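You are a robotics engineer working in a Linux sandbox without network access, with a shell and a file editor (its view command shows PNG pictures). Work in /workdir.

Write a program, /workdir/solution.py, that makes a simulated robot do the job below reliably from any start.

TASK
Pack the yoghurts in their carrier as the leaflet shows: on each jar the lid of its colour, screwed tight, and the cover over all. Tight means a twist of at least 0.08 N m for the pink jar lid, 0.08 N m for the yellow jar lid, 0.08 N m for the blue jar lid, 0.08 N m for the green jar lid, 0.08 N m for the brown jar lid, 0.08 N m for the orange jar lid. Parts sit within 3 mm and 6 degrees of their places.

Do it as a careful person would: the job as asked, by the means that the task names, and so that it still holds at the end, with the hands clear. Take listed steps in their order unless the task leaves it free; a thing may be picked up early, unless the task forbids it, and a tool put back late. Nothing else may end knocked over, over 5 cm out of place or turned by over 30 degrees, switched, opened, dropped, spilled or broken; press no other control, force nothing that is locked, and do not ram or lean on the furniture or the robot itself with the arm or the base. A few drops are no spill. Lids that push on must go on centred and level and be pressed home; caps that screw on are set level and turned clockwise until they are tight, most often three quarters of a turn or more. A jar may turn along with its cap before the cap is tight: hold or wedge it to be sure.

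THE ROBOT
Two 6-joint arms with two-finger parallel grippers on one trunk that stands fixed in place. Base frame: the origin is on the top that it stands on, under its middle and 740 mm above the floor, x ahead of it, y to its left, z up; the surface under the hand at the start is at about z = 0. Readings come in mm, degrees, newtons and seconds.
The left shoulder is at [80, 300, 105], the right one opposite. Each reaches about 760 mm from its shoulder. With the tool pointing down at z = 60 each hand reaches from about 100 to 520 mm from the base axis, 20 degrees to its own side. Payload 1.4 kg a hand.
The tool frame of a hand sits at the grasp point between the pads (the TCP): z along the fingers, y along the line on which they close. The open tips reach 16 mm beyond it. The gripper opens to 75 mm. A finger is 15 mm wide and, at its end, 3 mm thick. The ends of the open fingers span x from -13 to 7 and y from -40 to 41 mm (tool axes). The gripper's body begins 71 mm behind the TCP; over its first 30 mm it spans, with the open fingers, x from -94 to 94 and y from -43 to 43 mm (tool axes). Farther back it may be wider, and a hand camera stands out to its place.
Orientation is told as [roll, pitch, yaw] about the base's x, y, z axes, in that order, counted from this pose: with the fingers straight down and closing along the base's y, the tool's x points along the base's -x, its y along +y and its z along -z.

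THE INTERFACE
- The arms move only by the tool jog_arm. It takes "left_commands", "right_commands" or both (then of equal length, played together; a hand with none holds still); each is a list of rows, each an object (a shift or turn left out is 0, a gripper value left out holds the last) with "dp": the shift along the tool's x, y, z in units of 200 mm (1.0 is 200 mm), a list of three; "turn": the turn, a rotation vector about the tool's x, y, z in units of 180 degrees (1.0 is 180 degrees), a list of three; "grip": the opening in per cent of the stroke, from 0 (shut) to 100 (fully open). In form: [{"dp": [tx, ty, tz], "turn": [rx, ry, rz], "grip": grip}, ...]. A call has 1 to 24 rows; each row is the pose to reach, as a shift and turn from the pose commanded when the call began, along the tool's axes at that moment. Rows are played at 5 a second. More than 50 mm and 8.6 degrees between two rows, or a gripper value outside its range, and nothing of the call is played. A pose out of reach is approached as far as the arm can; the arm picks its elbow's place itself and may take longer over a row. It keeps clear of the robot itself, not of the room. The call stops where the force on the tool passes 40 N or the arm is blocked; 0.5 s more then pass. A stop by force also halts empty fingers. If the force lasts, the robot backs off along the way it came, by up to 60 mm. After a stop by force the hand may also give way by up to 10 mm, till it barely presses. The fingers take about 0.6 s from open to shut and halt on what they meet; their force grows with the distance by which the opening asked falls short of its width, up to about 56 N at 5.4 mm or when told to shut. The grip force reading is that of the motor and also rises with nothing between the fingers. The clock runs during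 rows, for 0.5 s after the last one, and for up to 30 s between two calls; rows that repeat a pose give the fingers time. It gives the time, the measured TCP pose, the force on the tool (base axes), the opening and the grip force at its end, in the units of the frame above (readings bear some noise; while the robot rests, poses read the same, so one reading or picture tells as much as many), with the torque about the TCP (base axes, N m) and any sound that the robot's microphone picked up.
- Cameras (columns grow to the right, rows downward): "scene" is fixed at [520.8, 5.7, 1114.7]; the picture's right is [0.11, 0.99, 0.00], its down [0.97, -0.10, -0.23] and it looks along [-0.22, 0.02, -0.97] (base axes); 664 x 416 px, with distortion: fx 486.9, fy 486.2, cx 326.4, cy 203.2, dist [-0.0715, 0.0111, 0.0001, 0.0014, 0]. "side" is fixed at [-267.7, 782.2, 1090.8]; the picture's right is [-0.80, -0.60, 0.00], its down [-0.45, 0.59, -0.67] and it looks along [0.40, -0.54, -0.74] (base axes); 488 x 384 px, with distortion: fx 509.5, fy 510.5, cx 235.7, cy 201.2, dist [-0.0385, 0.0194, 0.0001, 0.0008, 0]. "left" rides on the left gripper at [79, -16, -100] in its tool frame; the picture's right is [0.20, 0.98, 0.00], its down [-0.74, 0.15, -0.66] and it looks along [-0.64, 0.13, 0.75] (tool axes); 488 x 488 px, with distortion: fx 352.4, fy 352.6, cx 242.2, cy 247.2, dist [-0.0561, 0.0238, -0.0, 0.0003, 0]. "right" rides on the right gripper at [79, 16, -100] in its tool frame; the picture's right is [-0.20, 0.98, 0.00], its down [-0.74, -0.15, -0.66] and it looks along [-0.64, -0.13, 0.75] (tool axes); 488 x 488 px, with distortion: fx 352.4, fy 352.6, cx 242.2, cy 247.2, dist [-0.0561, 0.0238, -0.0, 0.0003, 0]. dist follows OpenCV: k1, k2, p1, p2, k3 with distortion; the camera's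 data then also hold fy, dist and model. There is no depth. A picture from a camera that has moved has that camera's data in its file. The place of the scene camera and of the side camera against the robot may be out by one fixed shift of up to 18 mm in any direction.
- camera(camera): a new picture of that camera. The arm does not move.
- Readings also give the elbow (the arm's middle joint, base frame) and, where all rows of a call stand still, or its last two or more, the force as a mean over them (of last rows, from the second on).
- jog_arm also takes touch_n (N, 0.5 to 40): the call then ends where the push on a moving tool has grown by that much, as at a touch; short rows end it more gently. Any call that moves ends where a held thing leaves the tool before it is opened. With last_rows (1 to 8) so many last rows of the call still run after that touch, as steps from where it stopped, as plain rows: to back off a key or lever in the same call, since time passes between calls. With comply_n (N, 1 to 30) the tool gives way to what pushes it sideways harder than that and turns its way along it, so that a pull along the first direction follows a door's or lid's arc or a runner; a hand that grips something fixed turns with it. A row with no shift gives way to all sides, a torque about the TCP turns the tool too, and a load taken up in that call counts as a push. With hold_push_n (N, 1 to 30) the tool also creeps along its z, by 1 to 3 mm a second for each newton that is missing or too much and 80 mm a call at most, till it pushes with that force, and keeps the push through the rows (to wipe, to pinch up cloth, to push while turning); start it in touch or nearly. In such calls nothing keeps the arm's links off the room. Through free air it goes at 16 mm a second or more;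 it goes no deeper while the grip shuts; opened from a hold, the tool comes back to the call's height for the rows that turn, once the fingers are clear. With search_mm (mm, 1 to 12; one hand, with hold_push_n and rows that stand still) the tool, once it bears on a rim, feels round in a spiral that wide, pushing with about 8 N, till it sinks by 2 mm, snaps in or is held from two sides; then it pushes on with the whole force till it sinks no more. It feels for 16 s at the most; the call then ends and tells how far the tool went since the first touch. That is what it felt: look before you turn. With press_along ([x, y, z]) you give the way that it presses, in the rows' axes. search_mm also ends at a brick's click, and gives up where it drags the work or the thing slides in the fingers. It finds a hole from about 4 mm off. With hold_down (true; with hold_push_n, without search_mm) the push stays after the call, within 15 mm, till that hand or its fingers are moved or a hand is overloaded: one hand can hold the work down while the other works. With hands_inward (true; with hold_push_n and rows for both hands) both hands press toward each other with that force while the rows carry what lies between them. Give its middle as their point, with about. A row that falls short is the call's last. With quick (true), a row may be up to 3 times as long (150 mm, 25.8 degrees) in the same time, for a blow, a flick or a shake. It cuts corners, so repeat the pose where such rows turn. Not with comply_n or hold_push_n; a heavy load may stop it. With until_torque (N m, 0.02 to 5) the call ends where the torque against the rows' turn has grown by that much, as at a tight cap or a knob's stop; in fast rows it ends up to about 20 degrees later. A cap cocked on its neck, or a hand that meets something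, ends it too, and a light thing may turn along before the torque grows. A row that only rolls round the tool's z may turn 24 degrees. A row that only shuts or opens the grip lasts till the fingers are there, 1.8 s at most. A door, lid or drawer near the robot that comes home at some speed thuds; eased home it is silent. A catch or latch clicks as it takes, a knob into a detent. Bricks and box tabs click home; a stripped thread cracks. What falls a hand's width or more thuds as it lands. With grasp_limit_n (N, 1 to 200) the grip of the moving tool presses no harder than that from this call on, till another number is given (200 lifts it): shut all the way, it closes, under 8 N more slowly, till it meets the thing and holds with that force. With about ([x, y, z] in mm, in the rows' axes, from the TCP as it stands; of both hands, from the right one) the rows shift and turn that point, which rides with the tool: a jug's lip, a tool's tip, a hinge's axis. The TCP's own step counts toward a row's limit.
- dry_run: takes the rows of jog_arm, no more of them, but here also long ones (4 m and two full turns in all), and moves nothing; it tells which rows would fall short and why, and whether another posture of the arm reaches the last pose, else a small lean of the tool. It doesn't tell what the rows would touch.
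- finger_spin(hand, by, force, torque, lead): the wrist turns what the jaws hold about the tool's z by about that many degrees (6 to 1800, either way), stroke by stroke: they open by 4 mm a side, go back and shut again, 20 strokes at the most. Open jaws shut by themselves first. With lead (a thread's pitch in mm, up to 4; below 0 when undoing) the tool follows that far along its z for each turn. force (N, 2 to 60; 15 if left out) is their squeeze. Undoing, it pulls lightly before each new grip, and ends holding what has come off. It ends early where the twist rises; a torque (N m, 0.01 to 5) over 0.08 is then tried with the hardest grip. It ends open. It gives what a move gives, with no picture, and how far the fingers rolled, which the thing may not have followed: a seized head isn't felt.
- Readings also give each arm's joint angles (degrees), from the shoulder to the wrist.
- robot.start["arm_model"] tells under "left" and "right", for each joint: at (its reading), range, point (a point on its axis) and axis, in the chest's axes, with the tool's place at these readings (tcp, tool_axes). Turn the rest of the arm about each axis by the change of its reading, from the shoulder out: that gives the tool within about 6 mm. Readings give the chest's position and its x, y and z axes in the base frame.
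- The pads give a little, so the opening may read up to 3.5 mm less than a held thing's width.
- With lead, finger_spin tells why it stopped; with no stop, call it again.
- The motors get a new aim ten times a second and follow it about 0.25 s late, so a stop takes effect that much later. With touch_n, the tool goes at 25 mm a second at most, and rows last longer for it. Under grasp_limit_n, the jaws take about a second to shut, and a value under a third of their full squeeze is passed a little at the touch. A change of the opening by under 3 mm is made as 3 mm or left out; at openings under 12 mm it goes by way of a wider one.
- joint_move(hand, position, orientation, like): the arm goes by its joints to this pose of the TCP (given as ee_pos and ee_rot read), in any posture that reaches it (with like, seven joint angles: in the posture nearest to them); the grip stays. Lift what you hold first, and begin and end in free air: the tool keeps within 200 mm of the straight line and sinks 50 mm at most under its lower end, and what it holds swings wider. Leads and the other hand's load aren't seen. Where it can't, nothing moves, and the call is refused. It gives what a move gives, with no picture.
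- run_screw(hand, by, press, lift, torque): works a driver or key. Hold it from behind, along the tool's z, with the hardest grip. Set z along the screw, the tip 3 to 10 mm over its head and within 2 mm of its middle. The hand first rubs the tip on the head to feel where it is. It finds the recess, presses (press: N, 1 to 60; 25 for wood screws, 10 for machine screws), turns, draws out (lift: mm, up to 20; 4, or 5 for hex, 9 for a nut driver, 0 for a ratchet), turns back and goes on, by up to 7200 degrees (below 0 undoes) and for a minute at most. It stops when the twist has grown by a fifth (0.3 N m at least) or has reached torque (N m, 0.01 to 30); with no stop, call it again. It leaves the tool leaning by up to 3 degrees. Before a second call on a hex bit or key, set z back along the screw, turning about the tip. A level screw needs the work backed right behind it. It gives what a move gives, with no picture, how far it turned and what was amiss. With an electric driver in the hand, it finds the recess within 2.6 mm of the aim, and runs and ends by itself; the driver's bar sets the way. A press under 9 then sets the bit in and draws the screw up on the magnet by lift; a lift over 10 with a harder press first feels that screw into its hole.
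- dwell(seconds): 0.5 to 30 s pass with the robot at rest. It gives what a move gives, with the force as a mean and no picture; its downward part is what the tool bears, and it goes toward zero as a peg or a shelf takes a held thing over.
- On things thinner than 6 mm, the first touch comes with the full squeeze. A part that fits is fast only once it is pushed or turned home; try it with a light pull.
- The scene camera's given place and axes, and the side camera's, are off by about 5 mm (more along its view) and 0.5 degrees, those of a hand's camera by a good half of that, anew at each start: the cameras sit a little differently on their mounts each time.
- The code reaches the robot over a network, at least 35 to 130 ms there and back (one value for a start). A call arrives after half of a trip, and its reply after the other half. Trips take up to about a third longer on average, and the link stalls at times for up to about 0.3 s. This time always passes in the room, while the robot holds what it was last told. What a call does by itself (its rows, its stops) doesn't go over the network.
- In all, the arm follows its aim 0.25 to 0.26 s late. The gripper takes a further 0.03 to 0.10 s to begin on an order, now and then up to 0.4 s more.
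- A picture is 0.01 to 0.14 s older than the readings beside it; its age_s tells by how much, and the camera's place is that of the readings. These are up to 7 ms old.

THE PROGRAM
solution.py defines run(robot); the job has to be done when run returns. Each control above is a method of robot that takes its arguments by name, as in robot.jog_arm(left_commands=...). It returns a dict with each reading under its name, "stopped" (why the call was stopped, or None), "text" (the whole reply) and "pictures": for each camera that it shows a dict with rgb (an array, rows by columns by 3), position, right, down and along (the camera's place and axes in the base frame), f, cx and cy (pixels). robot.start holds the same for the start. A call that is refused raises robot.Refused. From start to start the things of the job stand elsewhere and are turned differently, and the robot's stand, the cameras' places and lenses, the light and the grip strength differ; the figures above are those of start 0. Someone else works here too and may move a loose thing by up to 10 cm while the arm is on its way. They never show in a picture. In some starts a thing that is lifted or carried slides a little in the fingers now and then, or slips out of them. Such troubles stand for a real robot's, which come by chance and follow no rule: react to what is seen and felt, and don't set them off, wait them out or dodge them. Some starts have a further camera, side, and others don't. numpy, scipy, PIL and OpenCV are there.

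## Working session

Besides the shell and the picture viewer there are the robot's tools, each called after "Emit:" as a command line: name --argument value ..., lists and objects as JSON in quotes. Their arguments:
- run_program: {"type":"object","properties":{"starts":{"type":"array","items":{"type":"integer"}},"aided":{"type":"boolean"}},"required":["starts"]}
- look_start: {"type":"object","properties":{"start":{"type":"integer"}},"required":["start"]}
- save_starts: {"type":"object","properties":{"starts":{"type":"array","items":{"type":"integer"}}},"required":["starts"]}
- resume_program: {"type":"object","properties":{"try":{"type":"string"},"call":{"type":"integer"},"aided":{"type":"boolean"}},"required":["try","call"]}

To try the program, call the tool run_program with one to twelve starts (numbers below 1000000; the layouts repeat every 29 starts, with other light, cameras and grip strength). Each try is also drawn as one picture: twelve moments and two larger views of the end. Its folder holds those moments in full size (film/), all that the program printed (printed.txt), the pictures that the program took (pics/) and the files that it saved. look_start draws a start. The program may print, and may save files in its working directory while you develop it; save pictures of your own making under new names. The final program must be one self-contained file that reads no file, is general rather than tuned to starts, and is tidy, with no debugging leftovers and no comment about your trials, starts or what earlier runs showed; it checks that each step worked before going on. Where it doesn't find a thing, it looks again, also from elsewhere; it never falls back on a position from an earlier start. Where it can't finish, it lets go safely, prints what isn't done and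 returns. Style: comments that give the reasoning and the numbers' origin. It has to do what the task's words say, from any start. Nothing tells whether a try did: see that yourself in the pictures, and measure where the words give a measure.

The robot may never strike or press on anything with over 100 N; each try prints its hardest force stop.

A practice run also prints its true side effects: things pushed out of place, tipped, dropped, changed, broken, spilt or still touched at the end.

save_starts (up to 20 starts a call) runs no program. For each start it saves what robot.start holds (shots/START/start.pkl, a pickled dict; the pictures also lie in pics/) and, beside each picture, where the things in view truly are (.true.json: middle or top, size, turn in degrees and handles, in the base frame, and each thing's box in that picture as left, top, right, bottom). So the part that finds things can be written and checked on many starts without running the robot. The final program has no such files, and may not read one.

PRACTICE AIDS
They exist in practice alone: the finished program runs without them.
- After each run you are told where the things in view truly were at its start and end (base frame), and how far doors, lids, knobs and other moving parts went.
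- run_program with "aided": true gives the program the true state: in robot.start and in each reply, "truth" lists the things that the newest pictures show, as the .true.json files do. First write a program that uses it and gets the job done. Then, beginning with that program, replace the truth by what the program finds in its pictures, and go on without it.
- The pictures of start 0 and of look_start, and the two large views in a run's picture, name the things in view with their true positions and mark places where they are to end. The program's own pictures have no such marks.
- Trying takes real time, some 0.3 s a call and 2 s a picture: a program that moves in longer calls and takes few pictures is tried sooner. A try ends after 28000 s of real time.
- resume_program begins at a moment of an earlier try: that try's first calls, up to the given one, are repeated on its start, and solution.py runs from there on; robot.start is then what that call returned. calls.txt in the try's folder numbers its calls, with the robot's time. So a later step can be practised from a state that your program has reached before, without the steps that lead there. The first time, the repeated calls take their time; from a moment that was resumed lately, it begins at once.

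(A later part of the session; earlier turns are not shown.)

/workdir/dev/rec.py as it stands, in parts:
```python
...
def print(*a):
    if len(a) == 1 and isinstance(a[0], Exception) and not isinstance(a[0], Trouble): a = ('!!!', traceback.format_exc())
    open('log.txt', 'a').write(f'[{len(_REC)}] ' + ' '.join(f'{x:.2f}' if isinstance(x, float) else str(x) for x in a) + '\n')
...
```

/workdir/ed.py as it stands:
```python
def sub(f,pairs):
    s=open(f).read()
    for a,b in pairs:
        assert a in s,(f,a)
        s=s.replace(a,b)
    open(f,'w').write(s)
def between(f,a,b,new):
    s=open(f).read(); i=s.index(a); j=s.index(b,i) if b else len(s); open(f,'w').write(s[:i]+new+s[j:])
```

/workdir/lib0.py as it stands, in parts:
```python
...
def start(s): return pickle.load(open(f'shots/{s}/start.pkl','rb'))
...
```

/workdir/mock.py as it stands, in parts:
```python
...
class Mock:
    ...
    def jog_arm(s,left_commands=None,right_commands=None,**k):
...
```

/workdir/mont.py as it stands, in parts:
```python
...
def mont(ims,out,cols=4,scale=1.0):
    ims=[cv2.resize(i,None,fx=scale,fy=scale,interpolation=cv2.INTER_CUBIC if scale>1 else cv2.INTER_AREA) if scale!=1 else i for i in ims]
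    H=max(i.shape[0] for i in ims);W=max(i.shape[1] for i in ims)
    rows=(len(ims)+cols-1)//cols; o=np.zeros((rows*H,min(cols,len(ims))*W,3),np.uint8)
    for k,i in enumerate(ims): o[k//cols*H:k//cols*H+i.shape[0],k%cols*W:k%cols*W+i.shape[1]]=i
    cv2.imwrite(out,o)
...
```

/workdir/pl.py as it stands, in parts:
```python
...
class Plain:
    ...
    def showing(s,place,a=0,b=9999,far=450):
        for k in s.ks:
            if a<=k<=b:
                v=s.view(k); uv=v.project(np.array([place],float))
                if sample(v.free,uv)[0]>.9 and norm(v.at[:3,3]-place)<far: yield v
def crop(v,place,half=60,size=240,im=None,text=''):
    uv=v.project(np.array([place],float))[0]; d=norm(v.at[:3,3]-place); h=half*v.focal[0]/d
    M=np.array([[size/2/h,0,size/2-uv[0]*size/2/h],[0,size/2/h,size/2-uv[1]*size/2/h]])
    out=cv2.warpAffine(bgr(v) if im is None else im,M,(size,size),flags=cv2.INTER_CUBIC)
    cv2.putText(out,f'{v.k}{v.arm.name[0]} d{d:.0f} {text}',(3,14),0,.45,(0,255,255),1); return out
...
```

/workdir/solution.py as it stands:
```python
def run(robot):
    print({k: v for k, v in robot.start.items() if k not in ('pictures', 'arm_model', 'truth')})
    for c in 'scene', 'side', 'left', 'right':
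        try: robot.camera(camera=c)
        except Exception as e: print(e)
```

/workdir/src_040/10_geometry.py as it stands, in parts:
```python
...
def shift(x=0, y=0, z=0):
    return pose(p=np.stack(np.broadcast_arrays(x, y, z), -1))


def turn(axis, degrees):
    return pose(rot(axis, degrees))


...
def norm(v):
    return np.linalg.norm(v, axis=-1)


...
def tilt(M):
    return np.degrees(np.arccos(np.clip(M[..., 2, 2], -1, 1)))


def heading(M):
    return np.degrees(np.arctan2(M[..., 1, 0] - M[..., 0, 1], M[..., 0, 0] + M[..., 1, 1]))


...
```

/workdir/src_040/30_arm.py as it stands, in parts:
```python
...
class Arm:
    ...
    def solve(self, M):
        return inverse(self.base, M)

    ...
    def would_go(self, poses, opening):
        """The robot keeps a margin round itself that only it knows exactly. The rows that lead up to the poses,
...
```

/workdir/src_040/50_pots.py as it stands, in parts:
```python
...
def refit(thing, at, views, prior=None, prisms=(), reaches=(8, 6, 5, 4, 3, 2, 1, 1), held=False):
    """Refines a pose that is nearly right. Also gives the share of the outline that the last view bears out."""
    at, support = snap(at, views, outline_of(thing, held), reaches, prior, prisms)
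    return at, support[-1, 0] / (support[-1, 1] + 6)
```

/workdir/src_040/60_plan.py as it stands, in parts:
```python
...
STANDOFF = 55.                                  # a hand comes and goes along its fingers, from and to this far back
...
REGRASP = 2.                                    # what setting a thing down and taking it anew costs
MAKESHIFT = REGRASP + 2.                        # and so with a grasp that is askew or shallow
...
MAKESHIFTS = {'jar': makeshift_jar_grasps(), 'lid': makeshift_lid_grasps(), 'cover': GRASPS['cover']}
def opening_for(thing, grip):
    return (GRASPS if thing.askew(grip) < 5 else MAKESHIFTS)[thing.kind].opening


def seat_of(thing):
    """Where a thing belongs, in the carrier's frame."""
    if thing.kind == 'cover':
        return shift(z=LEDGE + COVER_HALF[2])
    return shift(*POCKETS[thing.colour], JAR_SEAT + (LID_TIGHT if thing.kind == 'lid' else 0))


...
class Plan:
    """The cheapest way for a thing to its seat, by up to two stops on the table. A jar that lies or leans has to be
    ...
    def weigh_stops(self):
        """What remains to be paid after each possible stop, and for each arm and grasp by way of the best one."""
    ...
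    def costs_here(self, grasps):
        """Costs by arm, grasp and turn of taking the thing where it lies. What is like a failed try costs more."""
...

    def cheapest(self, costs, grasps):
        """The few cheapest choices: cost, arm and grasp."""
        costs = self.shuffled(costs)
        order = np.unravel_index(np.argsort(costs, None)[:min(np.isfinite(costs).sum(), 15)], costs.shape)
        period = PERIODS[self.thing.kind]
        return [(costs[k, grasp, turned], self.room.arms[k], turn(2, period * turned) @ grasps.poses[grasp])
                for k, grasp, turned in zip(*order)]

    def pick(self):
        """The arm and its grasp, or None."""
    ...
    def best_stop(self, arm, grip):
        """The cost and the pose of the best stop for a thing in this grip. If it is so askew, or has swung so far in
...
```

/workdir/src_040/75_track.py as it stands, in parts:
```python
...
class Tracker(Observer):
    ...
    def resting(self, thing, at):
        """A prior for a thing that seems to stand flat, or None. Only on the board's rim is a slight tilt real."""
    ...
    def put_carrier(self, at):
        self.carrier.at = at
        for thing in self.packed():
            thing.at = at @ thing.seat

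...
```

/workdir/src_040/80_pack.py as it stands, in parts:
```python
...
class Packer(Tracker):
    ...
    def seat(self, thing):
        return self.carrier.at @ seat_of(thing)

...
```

Emit:
resume_program --try "041_start491" --call 222

```text
start 491: the program ran to its end; ended at 420 s after 4 calls; force stops 1, the hardest at 40 N; side effects: none; picture: runs/042_start491/film.png
truly, at the start (base frame, mm): yoghurt carrier middle [389.0, 69.0, 30.0], turned 11.0 degrees; pink yoghurt jar middle [233.0, 275.0, 50.0], turned 158.0 degrees; yellow yoghurt jar middle [546.0, -166.0, 50.0], turned -79.0 degrees; blue yoghurt jar middle [174.0, 387.0, 41.0], turned 162.0 degrees; green yoghurt jar middle [460.0, -298.0, 50.0], turned -63.0 degrees; brown yoghurt jar middle [144.0, 130.0, 30.0], turned 90.0 degrees; orange yoghurt jar middle [490.0, -80.0, 50.0], turned -49.0 degrees; carrier cover middle [477.0, 338.0, 56.0], turned 107.0 degrees; pink jar lid middle [558.0, -246.0, 18.0], turned 41.0 degrees; yellow jar lid middle [203.0, 18.0, 17.0], turned 159.0 degrees; blue jar lid middle [203.0, -220.0, 17.0], turned -133.0 degrees; green jar lid middle [563.0, -327.0, 16.0], turned -95.0 degrees; brown jar lid middle [386.0, -204.0, 20.0], turned -155.0 degrees; orange jar lid middle [288.0, -165.0, 20.0], turned 68.0 degrees; jar board middle [381.0, 48.0, 6.0], turned -90.0 degrees; yoghurt leaflet middle [701.0, 244.0, 133.0], turned -90.0 degrees
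truly, at the end (base frame, mm): yoghurt carrier middle [389.0, 69.0, 30.0], turned 11.0 degrees; pink yoghurt jar middle [307.0, 94.0, 56.0], turned 101.0 degrees; yellow yoghurt jar middle [380.0, 108.0, 56.0], turned -79.0 degrees; blue yoghurt jar middle [455.0, 124.0, 56.0], turned -79.0 degrees; green yoghurt jar middle [321.0, 14.0, 56.0], turned -78.0 degrees; brown yoghurt jar middle [144.0, 130.0, 30.0], turned 90.0 degrees; orange yoghurt jar middle [490.0, -80.0, 50.0], turned -49.0 degrees; carrier cover middle [477.0, 338.0, 56.0], turned 107.0 degrees; pink jar lid middle [558.0, -246.0, 18.0], turned 41.0 degrees; yellow jar lid middle [203.0, 18.0, 17.0], turned 159.0 degrees; blue jar lid middle [203.0, -220.0, 17.0], turned -133.0 degrees; green jar lid middle [563.0, -327.0, 16.0], turned -95.0 degrees; brown jar lid middle [386.0, -204.0, 20.0], turned -155.0 degrees; orange jar lid middle [288.0, -165.0, 20.0], turned 68.0 degrees; jar board middle [381.0, 48.0, 6.0], turned -90.0 degrees
{'stopped': 'stopped in row 3 (right hand): the force on the tool passed its limit at 40 N (the readings are from after the stop); the commanded pose is now the measured one', 'text': "time: 419.6\nleft_ee_pos: [191.3, 303.2, 219.9]\nleft_ee_rot: [0.5, -44.6, 0.8]\nleft_ft_force: [0.8, -0.5, 0.0]\nleft_wrist_torque: [-0.05, 0.06, 0.0]\nleft_gripper_width: 61.8\nleft_grasp_force: 0.0\nleft_joint angles: [-0.3, -55.0, 0.0, 117.7, 72.7, 90.9, 0.4]\nleft_elbow: [-136.1, 299.0, 256.1]\nright_ee_pos: [122.8, 132.8, 63.3]\nright_ee_rot: [-50.5, -1.1, 177.9]\nright_ft_force: [1.3, -0.3, -0.3]\nright_wrist_torque: [-0.01, 0.01, 0.02]\nright_gripper_width: 67.7\nright_grasp_force: 0.0\nright_joint angles: [87.0, 5.9, 0.0, 134.6, -11.0, 88.6, -89.7]\nright_elbow: [62.1, -253.1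, 367.9]\nright joints allow a turn about the tool's z of: [210.0, -20.0]\nchest position: [-0.0, -0.1, 105.0]\nchest axes: [[1.0, 0.0, 0.0], [0.0, 1.0, 0.0], [0.0, 0.0, 1.0]]\nstops so far: 1, the hardest at 40 N\nstopped in row 3 (right hand): the force on the tool passed its limit at 40 N (the readings are from after the stop); the commanded pose is now the measured one", 'time': 419.6, 'left_ee_pos': [191.3, 303.2, 219.9], 'left_ee_rot': [0.5, -44.6, 0.8], 'left_ft_force': [0.8, -0.5, 0.0], 'left_wrist_torque': [-0.05, 0.06, 0.0], 'left_gripper_width': 61.8, 'left_grasp_force': 0.0, 'left_joint angles': [-0.3, -55.0, 0.0, 117.7, 72.7, 90.9, 0.4], 'left_elbow': [-136.1, 299.0, 256.1], 'right_ee_pos': [122.8, 132.8, 63.3], 'right_ee_rot': [-50.5, -1.1, 177.9], 'right_ft_force': [1.3, -0.3, -0.3], 'right_wrist_torque': [-0.01, 0.01, 0.02], 'right_gripper_width': 67.7, 'right_grasp_force': 0.0, 'right_joint angles': [87.0, 5.9, 0.0, 134.6, -11.0, 88.6, -89.7], 'right_elbow': [62.1, -253.1, 367.9], "right joints allow a turn about the tool's z of": [210.0, -20.0], 'chest position': [-0.0, -0.1, 105.0], 'chest axes': [[1.0, 0.0, 0.0], [0.0, 1.0, 0.0], [0.0, 0.0, 1.0]], 'stops so far': '1, the hardest at 40 N', 'stopped in row 3 (right hand)': 'the force on the tool passed its limit at 40 N (the readings are from after the stop); the commanded pose is now the measured one'}
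```

```bash
cd /workdir && cp sol_040.py solution.py; ls runs/042_start491/pics runs/042_start491/film; python3 - <<'EOF'
import cv2,glob,numpy as np
fs=sorted(glob.glob('/workdir/runs/042_start491/pics/*.png'))
sc=[f for f in fs if 'scene' in f][-1]; r=[f for f in fs if 'right' in f][-1]
film=sorted(glob.glob('/workdir/runs/042_start491/film/*.png'))[-1]
a=cv2.imread(sc); print(a.shape); b=cv2.imread(r); c=cv2.imread(film); print(c.shape)
a=cv2.resize(a,None,fx=2,fy=2,interpolation=cv2.INTER_CUBIC)
c=cv2.resize(c[150:400,230:480],(a.shape[1]-488,488) if 0 else (488,488),interpolation=cv2.INTER_CUBIC)
bot=np.zeros((488,a.shape[1],3),np.uint8); bot[:,:488]=b; bot[:,500:988]=c
cv2.imwrite('/workdir/m267.png',np.vstack([a,bot]))
EOF
```

```text
runs/042_start491/film:
00_0s.png
01_23s.png
02_44s.png
03_75s.png
04_99s.png
05_120s.png
06_181s.png
07_220s.png
08_263s.png
09_326s.png
10_385s.png
11_420s.png

runs/042_start491/pics:
257_scene.json
257_scene.png
258_side.json
258_side.png
259_left.json
259_left.png
260_right.json
260_right.png
(416, 664, 3)
(400, 640, 3)
```

View /workdir/m267.png

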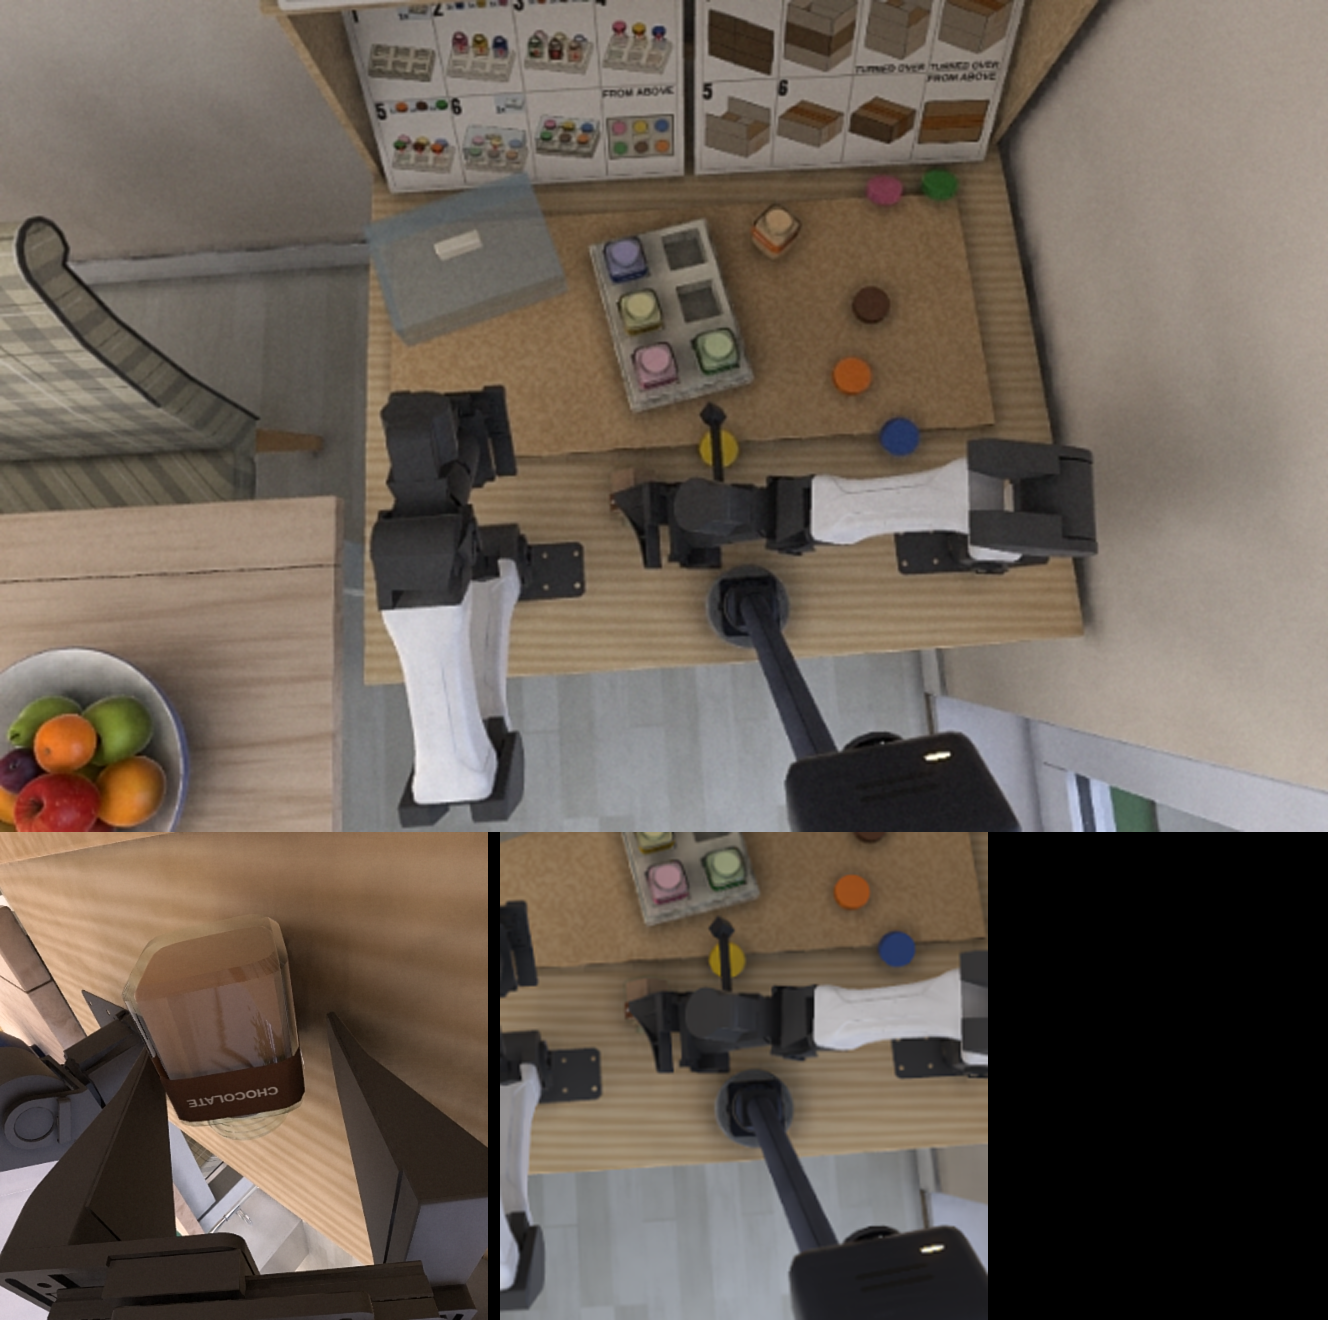

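```bash
cd /workdir && sed -n 585,760p runs/041_start485/calls.txt | awk '{printf "%s:%s:%s ", $1, int($2), substr($4,1,3)}'; echo; for d in runs/*_start{21,50,108,311,398,427,456}; do [ -d $d ] && { echo $d; cat $d/printed.txt $d/log.txt 2>/dev/null | grep -c "no way to take"; }; done; grep -l "no way to take" runs/0[234]*/printed.txt runs/0[234]*/log.txt | while read f; do s=$(echo $f | sed 's/.*start\([0-9]*\).*/\1/'); echo "$f L$((s%29)) $(grep -o "no way to take.*" $f | sort | uniq -c | tr '\n' ';')"; done
```

```text
585:1088:dry 586:1088:dry 587:1088:dry 588:1088:dry 589:1088:dry 590:1089:jog 591:1089:cam 592:1090:dry 593:1090:dry 594:1090:dry 595:1090:dry 596:1090:dry 597:1090:dry 598:1090:dry 599:1091:dry 600:1092:jog 601:1092:cam 602:1092:dry 603:1092:dry 604:1092:dry 605:1092:dry 606:1093:dry 607:1093:dry 608:1094:jog 609:1094:cam 610:1094:dry 611:1094:dry 612:1094:dry 613:1094:dry 614:1095:dry 615:1095:dry 616:1095:dry 617:1095:dry 618:1096:jog 619:1096:cam 620:1099:jog 621:1099:cam 622:1101:dry 623:1101:dry 624:1101:dry 625:1101:dry 626:1101:dry 627:1102:dry 628:1102:dry 629:1102:dry 630:1103:jog 631:1103:cam 632:1103:dry 633:1103:dry 634:1104:dry 635:1104:dry 636:1105:jog 637:1105:cam 638:1108:jog 639:1108:cam 640:1110:dry 641:1110:dry 642:1110:dry 643:1110:dry 644:1110:dry 645:1111:dry 646:1111:dry 647:1111:dry 648:1112:jog 649:1112:cam 650:1112:dry 651:1112:dry 652:1112:dry 653:1112:dry 654:1113:dry 655:1113:dry 656:1113:dry 657:1113:dry 658:1113:dry 659:1113:dry 660:1114:jog 661:1114:cam 662:1115:dry 663:1115:dry 664:1115:dry 665:1115:dry 666:1115:dry 667:1118:jog 668:1124:jog 669:1124:cam 670:1130:jog 671:1133:jog 672:1133:cam 673:1136:jog 674:1136:cam 675:1138:dry 676:1138:dry 677:1138:dry 678:1139:jog 679:1139:cam 680:1140:dry 681:1140:dry 682:1140:dry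 683:1140:dry 684:1141:jog 685:1142:cam 686:1144:dry 687:1144:dry 688:1149:jog 689:1151:jog 690:1151:cam 691:1153:jog 692:1153:cam 693:1154:jog 694:1155:jog 695:1156:jog 696:1157:jog 697:1159:jog 698:1161:jog 699:1162:jog 700:1162:cam 701:1167:jog 702:1167:cam 703:1169:jog 704:1171:jog 705:1172:jog 706:1173:jog 707:1175:jog 708:1177:jog 709:1177:cam 710:1179:jog 711:1179:cam 712:1181:jog 713:1181:cam 714:1182:jog 715:1184:jog 716:1186:jog 717:1187:jog 718:1189:jog 719:1189:cam 720:1194:jog 721:1194:cam 722:1196:jog 723:1199:jog 724:1203:jog 725:1206:jog 726:1206:cam 727:1212:jog 728:1217:jog 729:1218:jog 730:1223:jog 731:1224:jog 732:1226:jog 733:1230:jog 734:1231:jog 735:1236:jog 736:1237:jog 737:1239:jog 738:1244:jog 739:1245:jog 740:1248:jog 741:1249:jog 742:1252:jog 743:1256:jog 744:1257:jog 745:1258:jog 746:1259:jog 747:1260:jog 748:1261:jog 749:1263:jog 750:1267:jog 751:1268:joi 752:1270:jog 753:1270:cam 754:1272:jog 755:1272:cam 756:1274:jog 757:1274:cam 758:1275:jog 759:1276:jog 760:1278:jog 
runs/022_start50
0
runs/026_start313/printed.txt L23       3 no way to take the orange jar;      1 no way to take the yellow jar;
runs/026_start315/printed.txt L25       5 no way to take the blue jar;
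runs/026_start317/printed.txt L27       1 no way to take the brown jar;
runs/040_start475/printed.txt L11       1 no way to take the brown jar;
runs/040_start477/printed.txt L13       1 no way to take the brown jar;
runs/041_start485/printed.txt L21      11 no way to take the orange lid;
runs/041_start487/printed.txt L23       1 no way to take the yellow jar;
runs/021_start36/log.txt L7       4 no way to take the brown jar;      1 no way to take the yellow jar;
runs/022_start42/log.txt L13       1 no way to take the brown jar;
runs/024_start100/log.txt L13       1 no way to take the brown jar;
runs/024_start91/log.txt L4       1 no way to take the orange jar;
runs/024_start98/log.txt L11       1 no way to take the brown jar;
runs/032_start1061/log.txt L17       1 no way to take the orange jar;
runs/032_start1067/log.txt L23       1 no way to take the yellow jar;
runs/034_start422/log.txt L16       1 no way to take the brown jar;
```

```bash
cd /workdir && cat > x47.py <<'EOF'
from pl import *
P=Plain('041_start485'); p=P.p
print([(a.base,a.offsets) for a in p.arms], p.room.board[:3,3], heading(p.room.board), p.carrier.at[:3,3], p.room.right_edge)
for t in [*p.jars.values(),*p.lids.values()]:
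    if t.name!='orange lid': t.seat=seat_of(t)
p.put_carrier(p.carrier.at)
p.cover.at=shift(448,326,56)@turn(2,-90)
t=p.by['orange lid']
vs=list(P.showing(np.array([165,-249,8.]),640,900))
print([v.k for v in vs])
for v in vs[:14]:
    at,sh=refit(t,shift(165,-249,8),[v],p.resting(t,shift(165,-249,8)),[]); print(v.k,v.arm.name,at[:3,3],round(sh,2),tilt(at).round())
cv2.imwrite('m268.png',mont([crop(v,np.array([165,-249,8.]),90,300) for v in vs[-12:]],4) if 0 else np.vstack([np.hstack(([crop(v,np.array([165,-249,8.]),90,300) for v in vs[-12:]]+[np.zeros((300,300,3),np.uint8)]*12)[i:i+4]) for i in (0,4,8)]))
for dx in -6,-3,0,3,6:
  for dy in -3,3:
    t.at=shift(165+dx,-249+dy,8)
    pl=Plan(p.room,t,p.seat(t))
    h=pl.costs_here(pl.grasps); m=pl.costs_here(MAKESHIFTS['lid'])
    print(dx,dy,'regular',np.isfinite(h).sum((1,2)),h.min((1,2)),'make',np.isfinite(m).sum((1,2)),m.min((1,2)))
EOF
time python3 x47.py
```

```text
[(array([ 68.44, 293.55, 106.65]), array([ 0.35, -0.01,  0.84,  1.75,  0.77, -2.13])), (array([  39.53, -306.97,  103.26]), array([ 0.05,  0.33, -0.77, -3.47,  1.04, -1.37]))] [373.11  51.06   6.  ] 1.0 [363.31  50.38  30.2 ] -434.0
[643, 653, 661, 671, 674, 684, 690, 692, 702, 714, 722, 725, 727, 732, 738, 743, 745, 754, 763]
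643 left [ 168.14 -260.17   11.86] 0.74 1.0
653 left [ 169.   -263.03   10.86] 0.45 1.0
661 left [ 168.06 -259.87   11.95] 0.71 1.0
671 left [ 168.23 -259.31   12.44] 0.67 1.0
674 left [ 165.19 -261.46   10.94] 0.53 1.0
684 left [ 165.66 -258.94   11.96] 0.81 1.0
690 left [ 163.18 -260.09   11.56] 0.69 1.0
692 left [ 168.7  -261.68   11.55] 0.6 1.0
702 left [ 170.51 -260.8    11.82] 0.63 1.0
714 left [ 171.52 -261.45   11.05] 0.55 1.0
722 right [ 161.8  -252.55    9.97] 0.77 0.0
725 left [ 167.73 -261.38   11.83] 0.73 1.0
727 left [ 165.39 -260.73   11.52] 0.74 1.0
732 left [ 163.71 -260.15   11.7 ] 0.69 1.0
-6 -3 regular [ 0 38] [inf  0.] make [  0 450] [inf  0.]
-6 3 regular [ 0 42] [inf  0.] make [  0 476] [inf  0.]
-3 -3 regular [ 0 39] [inf  0.] make [  0 440] [inf  0.]
-3 3 regular [ 0 40] [inf  0.] make [  0 465] [inf  0.]
0 -3 regular [ 0 37] [inf  0.] make [  0 436] [inf  0.]
0 3 regular [ 0 39] [inf  0.] make [  0 458] [inf  0.]
3 -3 regular [ 0 39] [ inf 0.05] make [  0 450] [inf  0.]
3 3 regular [ 0 37] [ inf 0.05] make [  0 454] [inf  0.]
6 -3 regular [ 0 40] [ inf 0.07] make [  0 412] [ inf 0.02]
6 3 regular [ 0 44] [ inf 0.07] make [  0 434] [ inf 0.01]
real	0m48.700s
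user	1m4.890s
sys	0m0.713s
```

```bash
cd /workdir && cat > x48.py <<'EOF'
from pl import *
P=Plain('041_start485'); p=P.p
for t in [*p.jars.values(),*p.lids.values()]:
    if t.name!='orange lid': t.seat=seat_of(t)
p.put_carrier(p.carrier.at)
p.cover.at=shift(448,326,56)@turn(2,-90)
t=p.by['orange lid']
for at in (168,-260,11.9),(162,-252,10):
    t.at=shift(*at); asked=[]
    def wg(self,poses,opening): asked.append((self.name,self.solve(poses)[-1],poses[-1])); return False
    Arm.would_go=wg
    for sb in 0,3,8:
        asked.clear(); pl=Plan(p.room,t,p.seat(t),sb); pl.pick(); print(at,sb,len(asked))
        for n,q,T in asked[:6]: print('    ',n,q.round(),'tilt',(180-tilt(T)).round())
    h=pl.costs_here(pl.grasps)[1]; print(np.isfinite(h).sum(1), np.round(pl.direct[1],1), None if pl.by_stop is None else pl.by_stop[1].round(1))
EOF
time python3 x48.py; sed -n 555,586p runs/041_start485/calls.txt | awk '{printf "%s:%s:%s ", $1, int($2), substr($4,1,3)}'
```

```text
(168, -260, 11.9) 0 2
     right [ 13. -28. 148.  61.  20.  92.] tilt 20.0
     right [ 13. -32. 150.  57.  19.  76.] tilt 20.0
(168, -260, 11.9) 3 2
     right [ 13. -28. 148.  61.  20.  92.] tilt 20.0
     right [ 13. -32. 150.  57.  19.  76.] tilt 20.0
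(168, -260, 11.9) 8 2
     right [ 13. -32. 150.  57.  19.  76.] tilt 20.0
     right [ 13. -28. 148.  61.  20.  92.] tilt 20.0
[ 0  0  0  0  2  9  6  9 10  5  1] [inf 3.6 0.5 0.4 0.4 inf inf inf inf inf inf] None
(162, -252, 10) 0 2
     right [ 17. -26. 148.  64.  19. 104.] tilt 20.0
     right [ 17. -30. 149.  60.  20.  88.] tilt 20.0
(162, -252, 10) 3 2
     right [ 17. -30. 149.  60.  20.  88.] tilt 20.0
     right [ 17. -26. 148.  64.  19. 104.] tilt 20.0
(162, -252, 10) 8 2
     right [ 17. -30. 149.  60.  20.  88.] tilt 20.0
     right [ 17. -26. 148.  64.  19. 104.] tilt 20.0
[ 0  0  0  0  2  5  7  8 12  7  1] [inf 3.6 0.5 0.4 0.4 inf inf inf inf inf inf] None
555:1064:dry 556:1069:jog 557:1070:joi 558:1074:jog 559:1074:cam 560:1077:jog 561:1077:cam 562:1079:dry 563:1079:dry 564:1079:dry 565:1079:dry 566:1079:dry 567:1079:dry 568:1080:jog 569:1081:cam 570:1084:jog 571:1084:cam 572:1085:dry 573:1085:dry 574:1086:dry 575:1086:dry 576:1086:dry 577:1086:dry 578:1086:dry 579:1086:dry 580:1087:jog 581:1087:cam 582:1088:dry 583:1088:dry 584:1088:dry 585:1088:dry 586:1088:dry 
real	0m2.529s
user	0m2.617s
sys	0m0.137s
```

```bash
cd /workdir && cat > e10.py <<'EOF'
from ed import *
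between('src/60_plan.py', "    def pick(self):", "    def best_stop(", '''    def choices(self, thorough):
        """Cost, arm and grasp, the cheapest first. The dearer ways take long to work out, so unless it has to be
        thorough that is only done where they might win."""
        here = self.costs_here(self.grasps)
        total = here + self.direct[..., None]
        if thorough or total.min() > here.min() + REGRASP + .5:
            self.weigh_stops()
            total = here + np.minimum(self.direct, self.by_stop)[..., None]
        choices = self.cheapest(total, self.grasps)
        if thorough or total.min() + self.doubt > MAKESHIFT + 1:
            makeshifts = MAKESHIFTS[self.thing.kind]
            choices += [(cost + MAKESHIFT - REGRASP + self.best_stop(arm, inv(grasp))[0], arm, grasp)
                        for cost, arm, grasp in self.cheapest(self.costs_here(makeshifts), makeshifts)]
        return sorted((choice for choice in choices if np.isfinite(choice[0])), key=lambda choice: choice[0])

    def pick(self):
        """The arm and its grasp, or None. Near an arm's own base the robot may refuse all the cheap ones."""
        for thorough in False, True:
            choices = self.choices(thorough)
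            for _, arm, grasp in choices:
                if norm(self.thing.at[:2, 3] - arm.base[:2]) > 260 or arm.would_go(
                        self.thing.at @ grasp @ shift(z=[-STANDOFF, -25, 3]), opening_for(self.thing, inv(grasp))):
                    return arm, grasp
            if not choices:
                break
        return None

''')
EOF
python3 e10.py && python3 x48.py; cat > solution.py <<'EOF'
def run(robot):
    def show(r): print(r['stopped'], r['right_ee_pos'], r['right_ee_rot'], r['right_ft_force'])
    show(robot.start)
    show(robot.jog_arm(right_commands=[{'dp': [0, 0, z / 200]} for z in (7.5, 22.5, 30)]))
EOF
```

```text
(168, -260, 11.9) 0 32
     right [ 13. -28. 148.  61.  20.  92.] tilt 20.0
     right [ 13. -32. 150.  57.  19.  76.] tilt 20.0
     right [ 13. -28. 148.  61.  20.  92.] tilt 20.0
     right [ 12. -17. 143.  54.  -0. -27.] tilt 0.0
     right [ 13. -32. 150.  57.  19.  76.] tilt 20.0
     right [ 16. -28. 148.  53.  -7. -45.] tilt 10.0
(168, -260, 11.9) 3 32
     right [ 13. -28. 148.  61.  20.  92.] tilt 20.0
     right [ 13. -32. 150.  57.  19.  76.] tilt 20.0
     right [ 13. -28. 148.  61.  20.  92.] tilt 20.0
     right [ 33. -19. 145.  55.  -0.  42.] tilt 0.0
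     right [ -6. -16. 145.  57.   8. -53.] tilt 10.0
     right [ 13. -32. 150.  57.  19.  76.] tilt 20.0
(168, -260, 11.9) 8 32
     right [ 13. -32. 150.  57.  19.  76.] tilt 20.0
     right [ 13. -28. 148.  61.  20.  92.] tilt 20.0
     right [ 13. -28. 148.  61.  20.  92.] tilt 20.0
     right [ 16. -28. 148.  53.  -7. -45.] tilt 10.0
     right [ 13. -32. 150.  57.  19.  76.] tilt 20.0
     right [  3.  -9. 140.  58.   5. -32.] tilt 10.0
[ 0  0  0  0  2  9  6  9 10  5  1] [inf 3.6 0.5 0.4 0.4 inf inf inf inf inf inf] [inf 2.7 2.5 2.5 2.5 2.5 2.5 2.5 2.5 2.8 3.8]
(162, -252, 10) 0 32
     right [ 17. -26. 148.  64.  19. 104.] tilt 20.0
     right [ 17. -30. 149.  60.  20.  88.] tilt 20.0
     right [ 17. -26. 148.  64.  19. 104.] tilt 20.0
     right [ 17. -30. 149.  60.  20.  88.] tilt 20.0
     right [ 15. -18. 144.  54.  -0. -30.] tilt 0.0
     right [ 11. -20. 145.  54.  -0. -41.] tilt 0.0
(162, -252, 10) 3 32
     right [ 17. -30. 149.  60.  20.  88.] tilt 20.0
     right [ 17. -26. 148.  64.  19. 104.] tilt 20.0
     right [ 17. -30. 149.  60.  20.  88.] tilt 20.0
     right [ 17. -26. 148.  64.  19. 104.] tilt 20.0
     right [  5. -10. 141.  57.   6. -35.] tilt 10.0
     right [ 11. -20. 145.  54.  -0. -41.] tilt 0.0
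(162, -252, 10) 8 32
     right [ 17. -30. 149.  60.  20.  88.] tilt 20.0
     right [ 17. -26. 148.  64.  19. 104.] tilt 20.0
     right [ 17. -30. 149.  60.  20.  88.] tilt 20.0
     right [  5. -10. 141.  57.   6. -35.] tilt 10.0
     right [ 19. -29. 149.  53.  -8. -49.] tilt 10.0
     right [ 20.   6. 130.  63.   2.  -5.] tilt 20.0
[ 0  0  0  0  2  5  7  8 12  7  1] [inf 3.6 0.5 0.4 0.4 inf inf inf inf inf inf] [inf 2.7 2.5 2.5 2.5 2.5 2.5 2.5 2.5 2.8 3.8]
```

Emit:
resume_program --try "041_start491" --call 221

```text
start 491: the program ran to its end; ended at 420 s after 1 calls; force stops 0; side effects: none; picture: runs/043_start491/film.png
truly, at the start (base frame, mm): yoghurt carrier middle [389.0, 69.0, 30.0], turned 11.0 degrees; pink yoghurt jar middle [233.0, 275.0, 50.0], turned 158.0 degrees; yellow yoghurt jar middle [546.0, -166.0, 50.0], turned -79.0 degrees; blue yoghurt jar middle [174.0, 387.0, 41.0], turned 162.0 degrees; green yoghurt jar middle [460.0, -298.0, 50.0], turned -63.0 degrees; brown yoghurt jar middle [144.0, 130.0, 30.0], turned 90.0 degrees; orange yoghurt jar middle [490.0, -80.0, 50.0], turned -49.0 degrees; carrier cover middle [477.0, 338.0, 56.0], turned 107.0 degrees; pink jar lid middle [558.0, -246.0, 18.0], turned 41.0 degrees; yellow jar lid middle [203.0, 18.0, 17.0], turned 159.0 degrees; blue jar lid middle [203.0, -220.0, 17.0], turned -133.0 degrees; green jar lid middle [563.0, -327.0, 16.0], turned -95.0 degrees; brown jar lid middle [386.0, -204.0, 20.0], turned -155.0 degrees; orange jar lid middle [288.0, -165.0, 20.0], turned 68.0 degrees; jar board middle [381.0, 48.0, 6.0], turned -90.0 degrees; yoghurt leaflet middle [701.0, 244.0, 133.0], turned -90.0 degrees
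truly, at the end (base frame, mm): yoghurt carrier middle [389.0, 69.0, 30.0], turned 11.0 degrees; pink yoghurt jar middle [307.0, 94.0, 56.0], turned 101.0 degrees; yellow yoghurt jar middle [380.0, 108.0, 56.0], turned -79.0 degrees; blue yoghurt jar middle [455.0, 124.0, 56.0], turned -79.0 degrees; green yoghurt jar middle [321.0, 14.0, 56.0], turned -78.0 degrees; brown yoghurt jar middle [144.0, 130.0, 30.0], turned 90.0 degrees; orange yoghurt jar middle [490.0, -80.0, 50.0], turned -49.0 degrees; carrier cover middle [477.0, 338.0, 56.0], turned 107.0 degrees; pink jar lid middle [558.0, -246.0, 18.0], turned 41.0 degrees; yellow jar lid middle [203.0, 18.0, 17.0], turned 159.0 degrees; blue jar lid middle [203.0, -220.0, 17.0], turned -133.0 degrees; green jar lid middle [563.0, -327.0, 16.0], turned -95.0 degrees; brown jar lid middle [386.0, -204.0, 20.0], turned -155.0 degrees; orange jar lid middle [288.0, -165.0, 20.0], turned 68.0 degrees; jar board middle [381.0, 48.0, 6.0], turned -90.0 degrees
None [122.1, 122.1, 80.9] [-51.4, -1.1, 178.3] [0.7, -0.6, 0.3]
None [123.3, 142.0, 63.3] [-51.2, -1.0, 178.0] [0.1, -4.5, 3.3]
```

```bash
cd /workdir && cat > solution.py <<'EOF'
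import numpy as np
from scipy.spatial.transform import Rotation
def run(robot):
    def show(t, r): print(t, r['stopped'], r['right_ee_pos'], r['right_ee_rot'], r['right_ft_force'])
    R = Rotation.from_euler('xyz', robot.start['right_ee_rot'], degrees=True).as_matrix() @ np.diag([-1., 1, -1])
    for down in 3, 6:
        way = np.array([0, 0, 30.]) + R.T @ [0, 0, -down]
        for shares in ([.125, .375, .625, .875, 1], [.25, .75, 1]):
            r = robot.jog_arm(right_commands=[{'dp': (way * s / 200).tolist()} for s in shares]); show((down, len(shares)), r)
            if r['stopped']: return
            show('back', robot.jog_arm(right_commands=[{'dp': (-way * s / 200).tolist()} for s in shares]))
EOF
```

```text
(no output)
```

Emit:
resume_program --try "041_start491" --call 221

```text
start 491: the program ran to its end; ended at 420 s after 1 calls; force stops 1, the hardest at 40 N; side effects: none; picture: runs/044_start491/film.png
truly, at the start (base frame, mm): yoghurt carrier middle [389.0, 69.0, 30.0], turned 11.0 degrees; pink yoghurt jar middle [233.0, 275.0, 50.0], turned 158.0 degrees; yellow yoghurt jar middle [546.0, -166.0, 50.0], turned -79.0 degrees; blue yoghurt jar middle [174.0, 387.0, 41.0], turned 162.0 degrees; green yoghurt jar middle [460.0, -298.0, 50.0], turned -63.0 degrees; brown yoghurt jar middle [144.0, 130.0, 30.0], turned 90.0 degrees; orange yoghurt jar middle [490.0, -80.0, 50.0], turned -49.0 degrees; carrier cover middle [477.0, 338.0, 56.0], turned 107.0 degrees; pink jar lid middle [558.0, -246.0, 18.0], turned 41.0 degrees; yellow jar lid middle [203.0, 18.0, 17.0], turned 159.0 degrees; blue jar lid middle [203.0, -220.0, 17.0], turned -133.0 degrees; green jar lid middle [563.0, -327.0, 16.0], turned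 -95.0 degrees; brown jar lid middle [386.0, -204.0, 20.0], turned -155.0 degrees; orange jar lid middle [288.0, -165.0, 20.0], turned 68.0 degrees; jar board middle [381.0, 48.0, 6.0], turned -90.0 degrees; yoghurt leaflet middle [701.0, 244.0, 133.0], turned -90.0 degrees
truly, at the end (base frame, mm): yoghurt carrier middle [389.0, 69.0, 30.0], turned 11.0 degrees; pink yoghurt jar middle [307.0, 94.0, 56.0], turned 101.0 degrees; yellow yoghurt jar middle [380.0, 108.0, 56.0], turned -79.0 degrees; blue yoghurt jar middle [455.0, 124.0, 56.0], turned -79.0 degrees; green yoghurt jar middle [321.0, 14.0, 56.0], turned -78.0 degrees; brown yoghurt jar middle [144.0, 130.0, 30.0], turned 90.0 degrees; orange yoghurt jar middle [490.0, -80.0, 50.0], turned -49.0 degrees; carrier cover middle [477.0, 338.0, 56.0], turned 107.0 degrees; pink jar lid middle [558.0, -246.0, 18.0], turned 41.0 degrees; yellow jar lid middle [203.0, 18.0, 17.0], turned 159.0 degrees; blue jar lid middle [203.0, -220.0, 17.0], turned -133.0 degrees; green jar lid middle [563.0, -327.0, 16.0], turned -95.0 degrees; brown jar lid middle [386.0, -204.0, 20.0], turned -155.0 degrees; orange jar lid middle [288.0, -165.0, 20.0], turned 68.0 degrees; jar board middle [381.0, 48.0, 6.0], turned -90.0 degrees
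(3, 5) stopped in row 5 (right hand): the force on the tool passed its limit at 40 N (the readings are from after the stop); the commanded pose is now the measured one [124.1, 137.3, 63.4] [-51.0, -1.1, 177.8] [0.4, -0.2, 0.6]
```

```bash
cd /workdir && cat > e11.py <<'EOF'
from ed import *
sub('src/60_plan.py', [
("def cheapest(self, costs, grasps):\n        \"\"\"The few cheapest choices: cost, arm and grasp.\"\"\"",
 "def cheapest(self, costs, grasps, count):\n        \"\"\"So many of the cheapest choices: cost, arm and grasp.\"\"\""),
("[:min(np.isfinite(costs).sum(), 15)]", "[:min(np.isfinite(costs).sum(), count)]"),
("self.cheapest(total, self.grasps)", "self.cheapest(total, self.grasps, 30)"),
("self.cheapest(self.costs_here(makeshifts), makeshifts)]", "self.cheapest(self.costs_here(makeshifts), makeshifts, 15)]"),
('''        """Cost, arm and grasp, the cheapest first. The dearer ways take long to work out, so unless it has to be
        thorough that is only done where they might win."""''',
 '''        """The ways to take the thing, the cheapest first. Stops and makeshifts take long to work out, so unless all
        are asked for, they are only added where they might win."""'''),
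])
EOF
python3 e11.py && grep -n "cheapest(" src/*.py && awk 'length>120{print FILENAME": "FNR}' src/*.py; python3 x48.py | grep -v right; ./build.sh && (time python3 mock.py 7 21 23) 2>&1 | tail -8; python3 -m pyflakes solution.py 2>&1 | head; diff sol_040.py solution.py
```

```text
src/20_room.py:293:    def cheapest(corners):
src/20_room.py:307:        path = cheapest(corners)
src/20_room.py:312:        better = cheapest(path[1:3] + np.r_[np.zeros((1, 2, 6)), changes])
src/60_plan.py:206:    def cheapest(self, costs, grasps, count):
src/60_plan.py:222:        choices = self.cheapest(total, self.grasps, 30)
src/60_plan.py:226:                        for cost, arm, grasp in self.cheapest(self.costs_here(makeshifts), makeshifts, 15)]
(168, -260, 11.9) 0 47
(168, -260, 11.9) 3 47
(168, -260, 11.9) 8 47
[ 0  0  0  0  2  9  6  9 10  5  1] [inf 3.6 0.5 0.4 0.4 inf inf inf inf inf inf] [inf 2.7 2.5 2.5 2.5 2.5 2.5 2.5 2.5 2.8 3.8]
(162, -252, 10) 0 47
(162, -252, 10) 3 47
(162, -252, 10) 8 47
[ 0  0  0  0  2  5  7  8 12  7  1] [inf 3.6 0.5 0.4 0.4 inf inf inf inf inf inf] [inf 2.7 2.5 2.5 2.5 2.5 2.5 2.5 2.5 2.8 3.8]
2785 solution.py
7 pi:l0 ye:r60>(278,-130,t90)r60 bl:r15 gr:r45 br:l0 or:r15 pi:l30 ye:r20 bl:l20 gr:r30 br:r20 or:r10 C:l24 | 19s
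21 pi:l0 ye:r45 bl:l30 gr:l45 br:l0 or:r45 pi:r40 ye:r20>(315,-142,t0)l20 bl:r20 gr:r40 br:r20 or:r0>(165,-130,t0)r20 C:l24 | 22s
23 pi:l0 ye:r60>(240,-380,t90)r60 bl:l15 gr:r60 br:l15 or:r90~12>(240,-230,t90)r60 pi:r20 ye:l20 bl:r30 gr:r10[o room to turn the green lid] br:r40 or:r20 C:l24 | 27s

real	1m11.003s
user	1m1.605s
sys	0m3.592s
python3.13: No module named pyflakes
1807,1808c1807,1808
<     def cheapest(self, costs, grasps):
<         """The few cheapest choices: cost, arm and grasp."""
---
>     def cheapest(self, costs, grasps, count):
>         """So many of the cheapest choices: cost, arm and grasp."""
1810c1810
<         order = np.unravel_index(np.argsort(costs, None)[:min(np.isfinite(costs).sum(), 15)], costs.shape)
---
>         order = np.unravel_index(np.argsort(costs, None)[:min(np.isfinite(costs).sum(), count)], costs.shape)
1815,1816c1815,1817
<     def pick(self):
<         """The arm and its grasp, or None."""
---
>     def choices(self, thorough):
>         """The ways to take the thing, the cheapest first. Stops and makeshifts take long to work out, so unless all
>         are asked for, they are only added where they might win."""
1819c1820
<         if total.min() > here.min() + REGRASP + .5:
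---
>         if thorough or total.min() > here.min() + REGRASP + .5:
1822,1823c1823,1824
<         choices = self.cheapest(total, self.grasps)
<         if total.min() + self.doubt > MAKESHIFT + 1:
---
>         choices = self.cheapest(total, self.grasps, 30)
>         if thorough or total.min() + self.doubt > MAKESHIFT + 1:
1826,1830c1827,1839
<                         for cost, arm, grasp in self.cheapest(self.costs_here(makeshifts), makeshifts)]
<         for cost, arm, grasp in sorted(choices, key=lambda choice: choice[0]):
<             if np.isfinite(cost) and (norm(self.thing.at[:2, 3] - arm.base[:2]) > 260 or arm.would_go(
<                     self.thing.at @ grasp @ shift(z=[-STANDOFF, -25, 3]), opening_for(self.thing, inv(grasp)))):
<                 return arm, grasp
---
>                         for cost, arm, grasp in self.cheapest(self.costs_here(makeshifts), makeshifts, 15)]
>         return sorted((choice for choice in choices if np.isfinite(choice[0])), key=lambda choice: choice[0])
> 
>     def pick(self):
>         """The arm and its grasp, or None. Near an arm's own base the robot may refuse all the cheap ones."""
>         for thorough in False, True:
>             choices = self.choices(thorough)
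>             for _, arm, grasp in choices:
>                 if norm(self.thing.at[:2, 3] - arm.base[:2]) > 260 or arm.would_go(
>                         self.thing.at @ grasp @ shift(z=[-STANDOFF, -25, 3]), opening_for(self.thing, inv(grasp))):
>                     return arm, grasp
>             if not choices:
>                 break
```

```bash
cd /workdir && rm -rf src_045 && cp -r src src_045 && cp solution.py sol_045.py && md5sum solution.py
```

```text
deac70b69800b68cd5c69d8e18d3b9a7  solution.py
```

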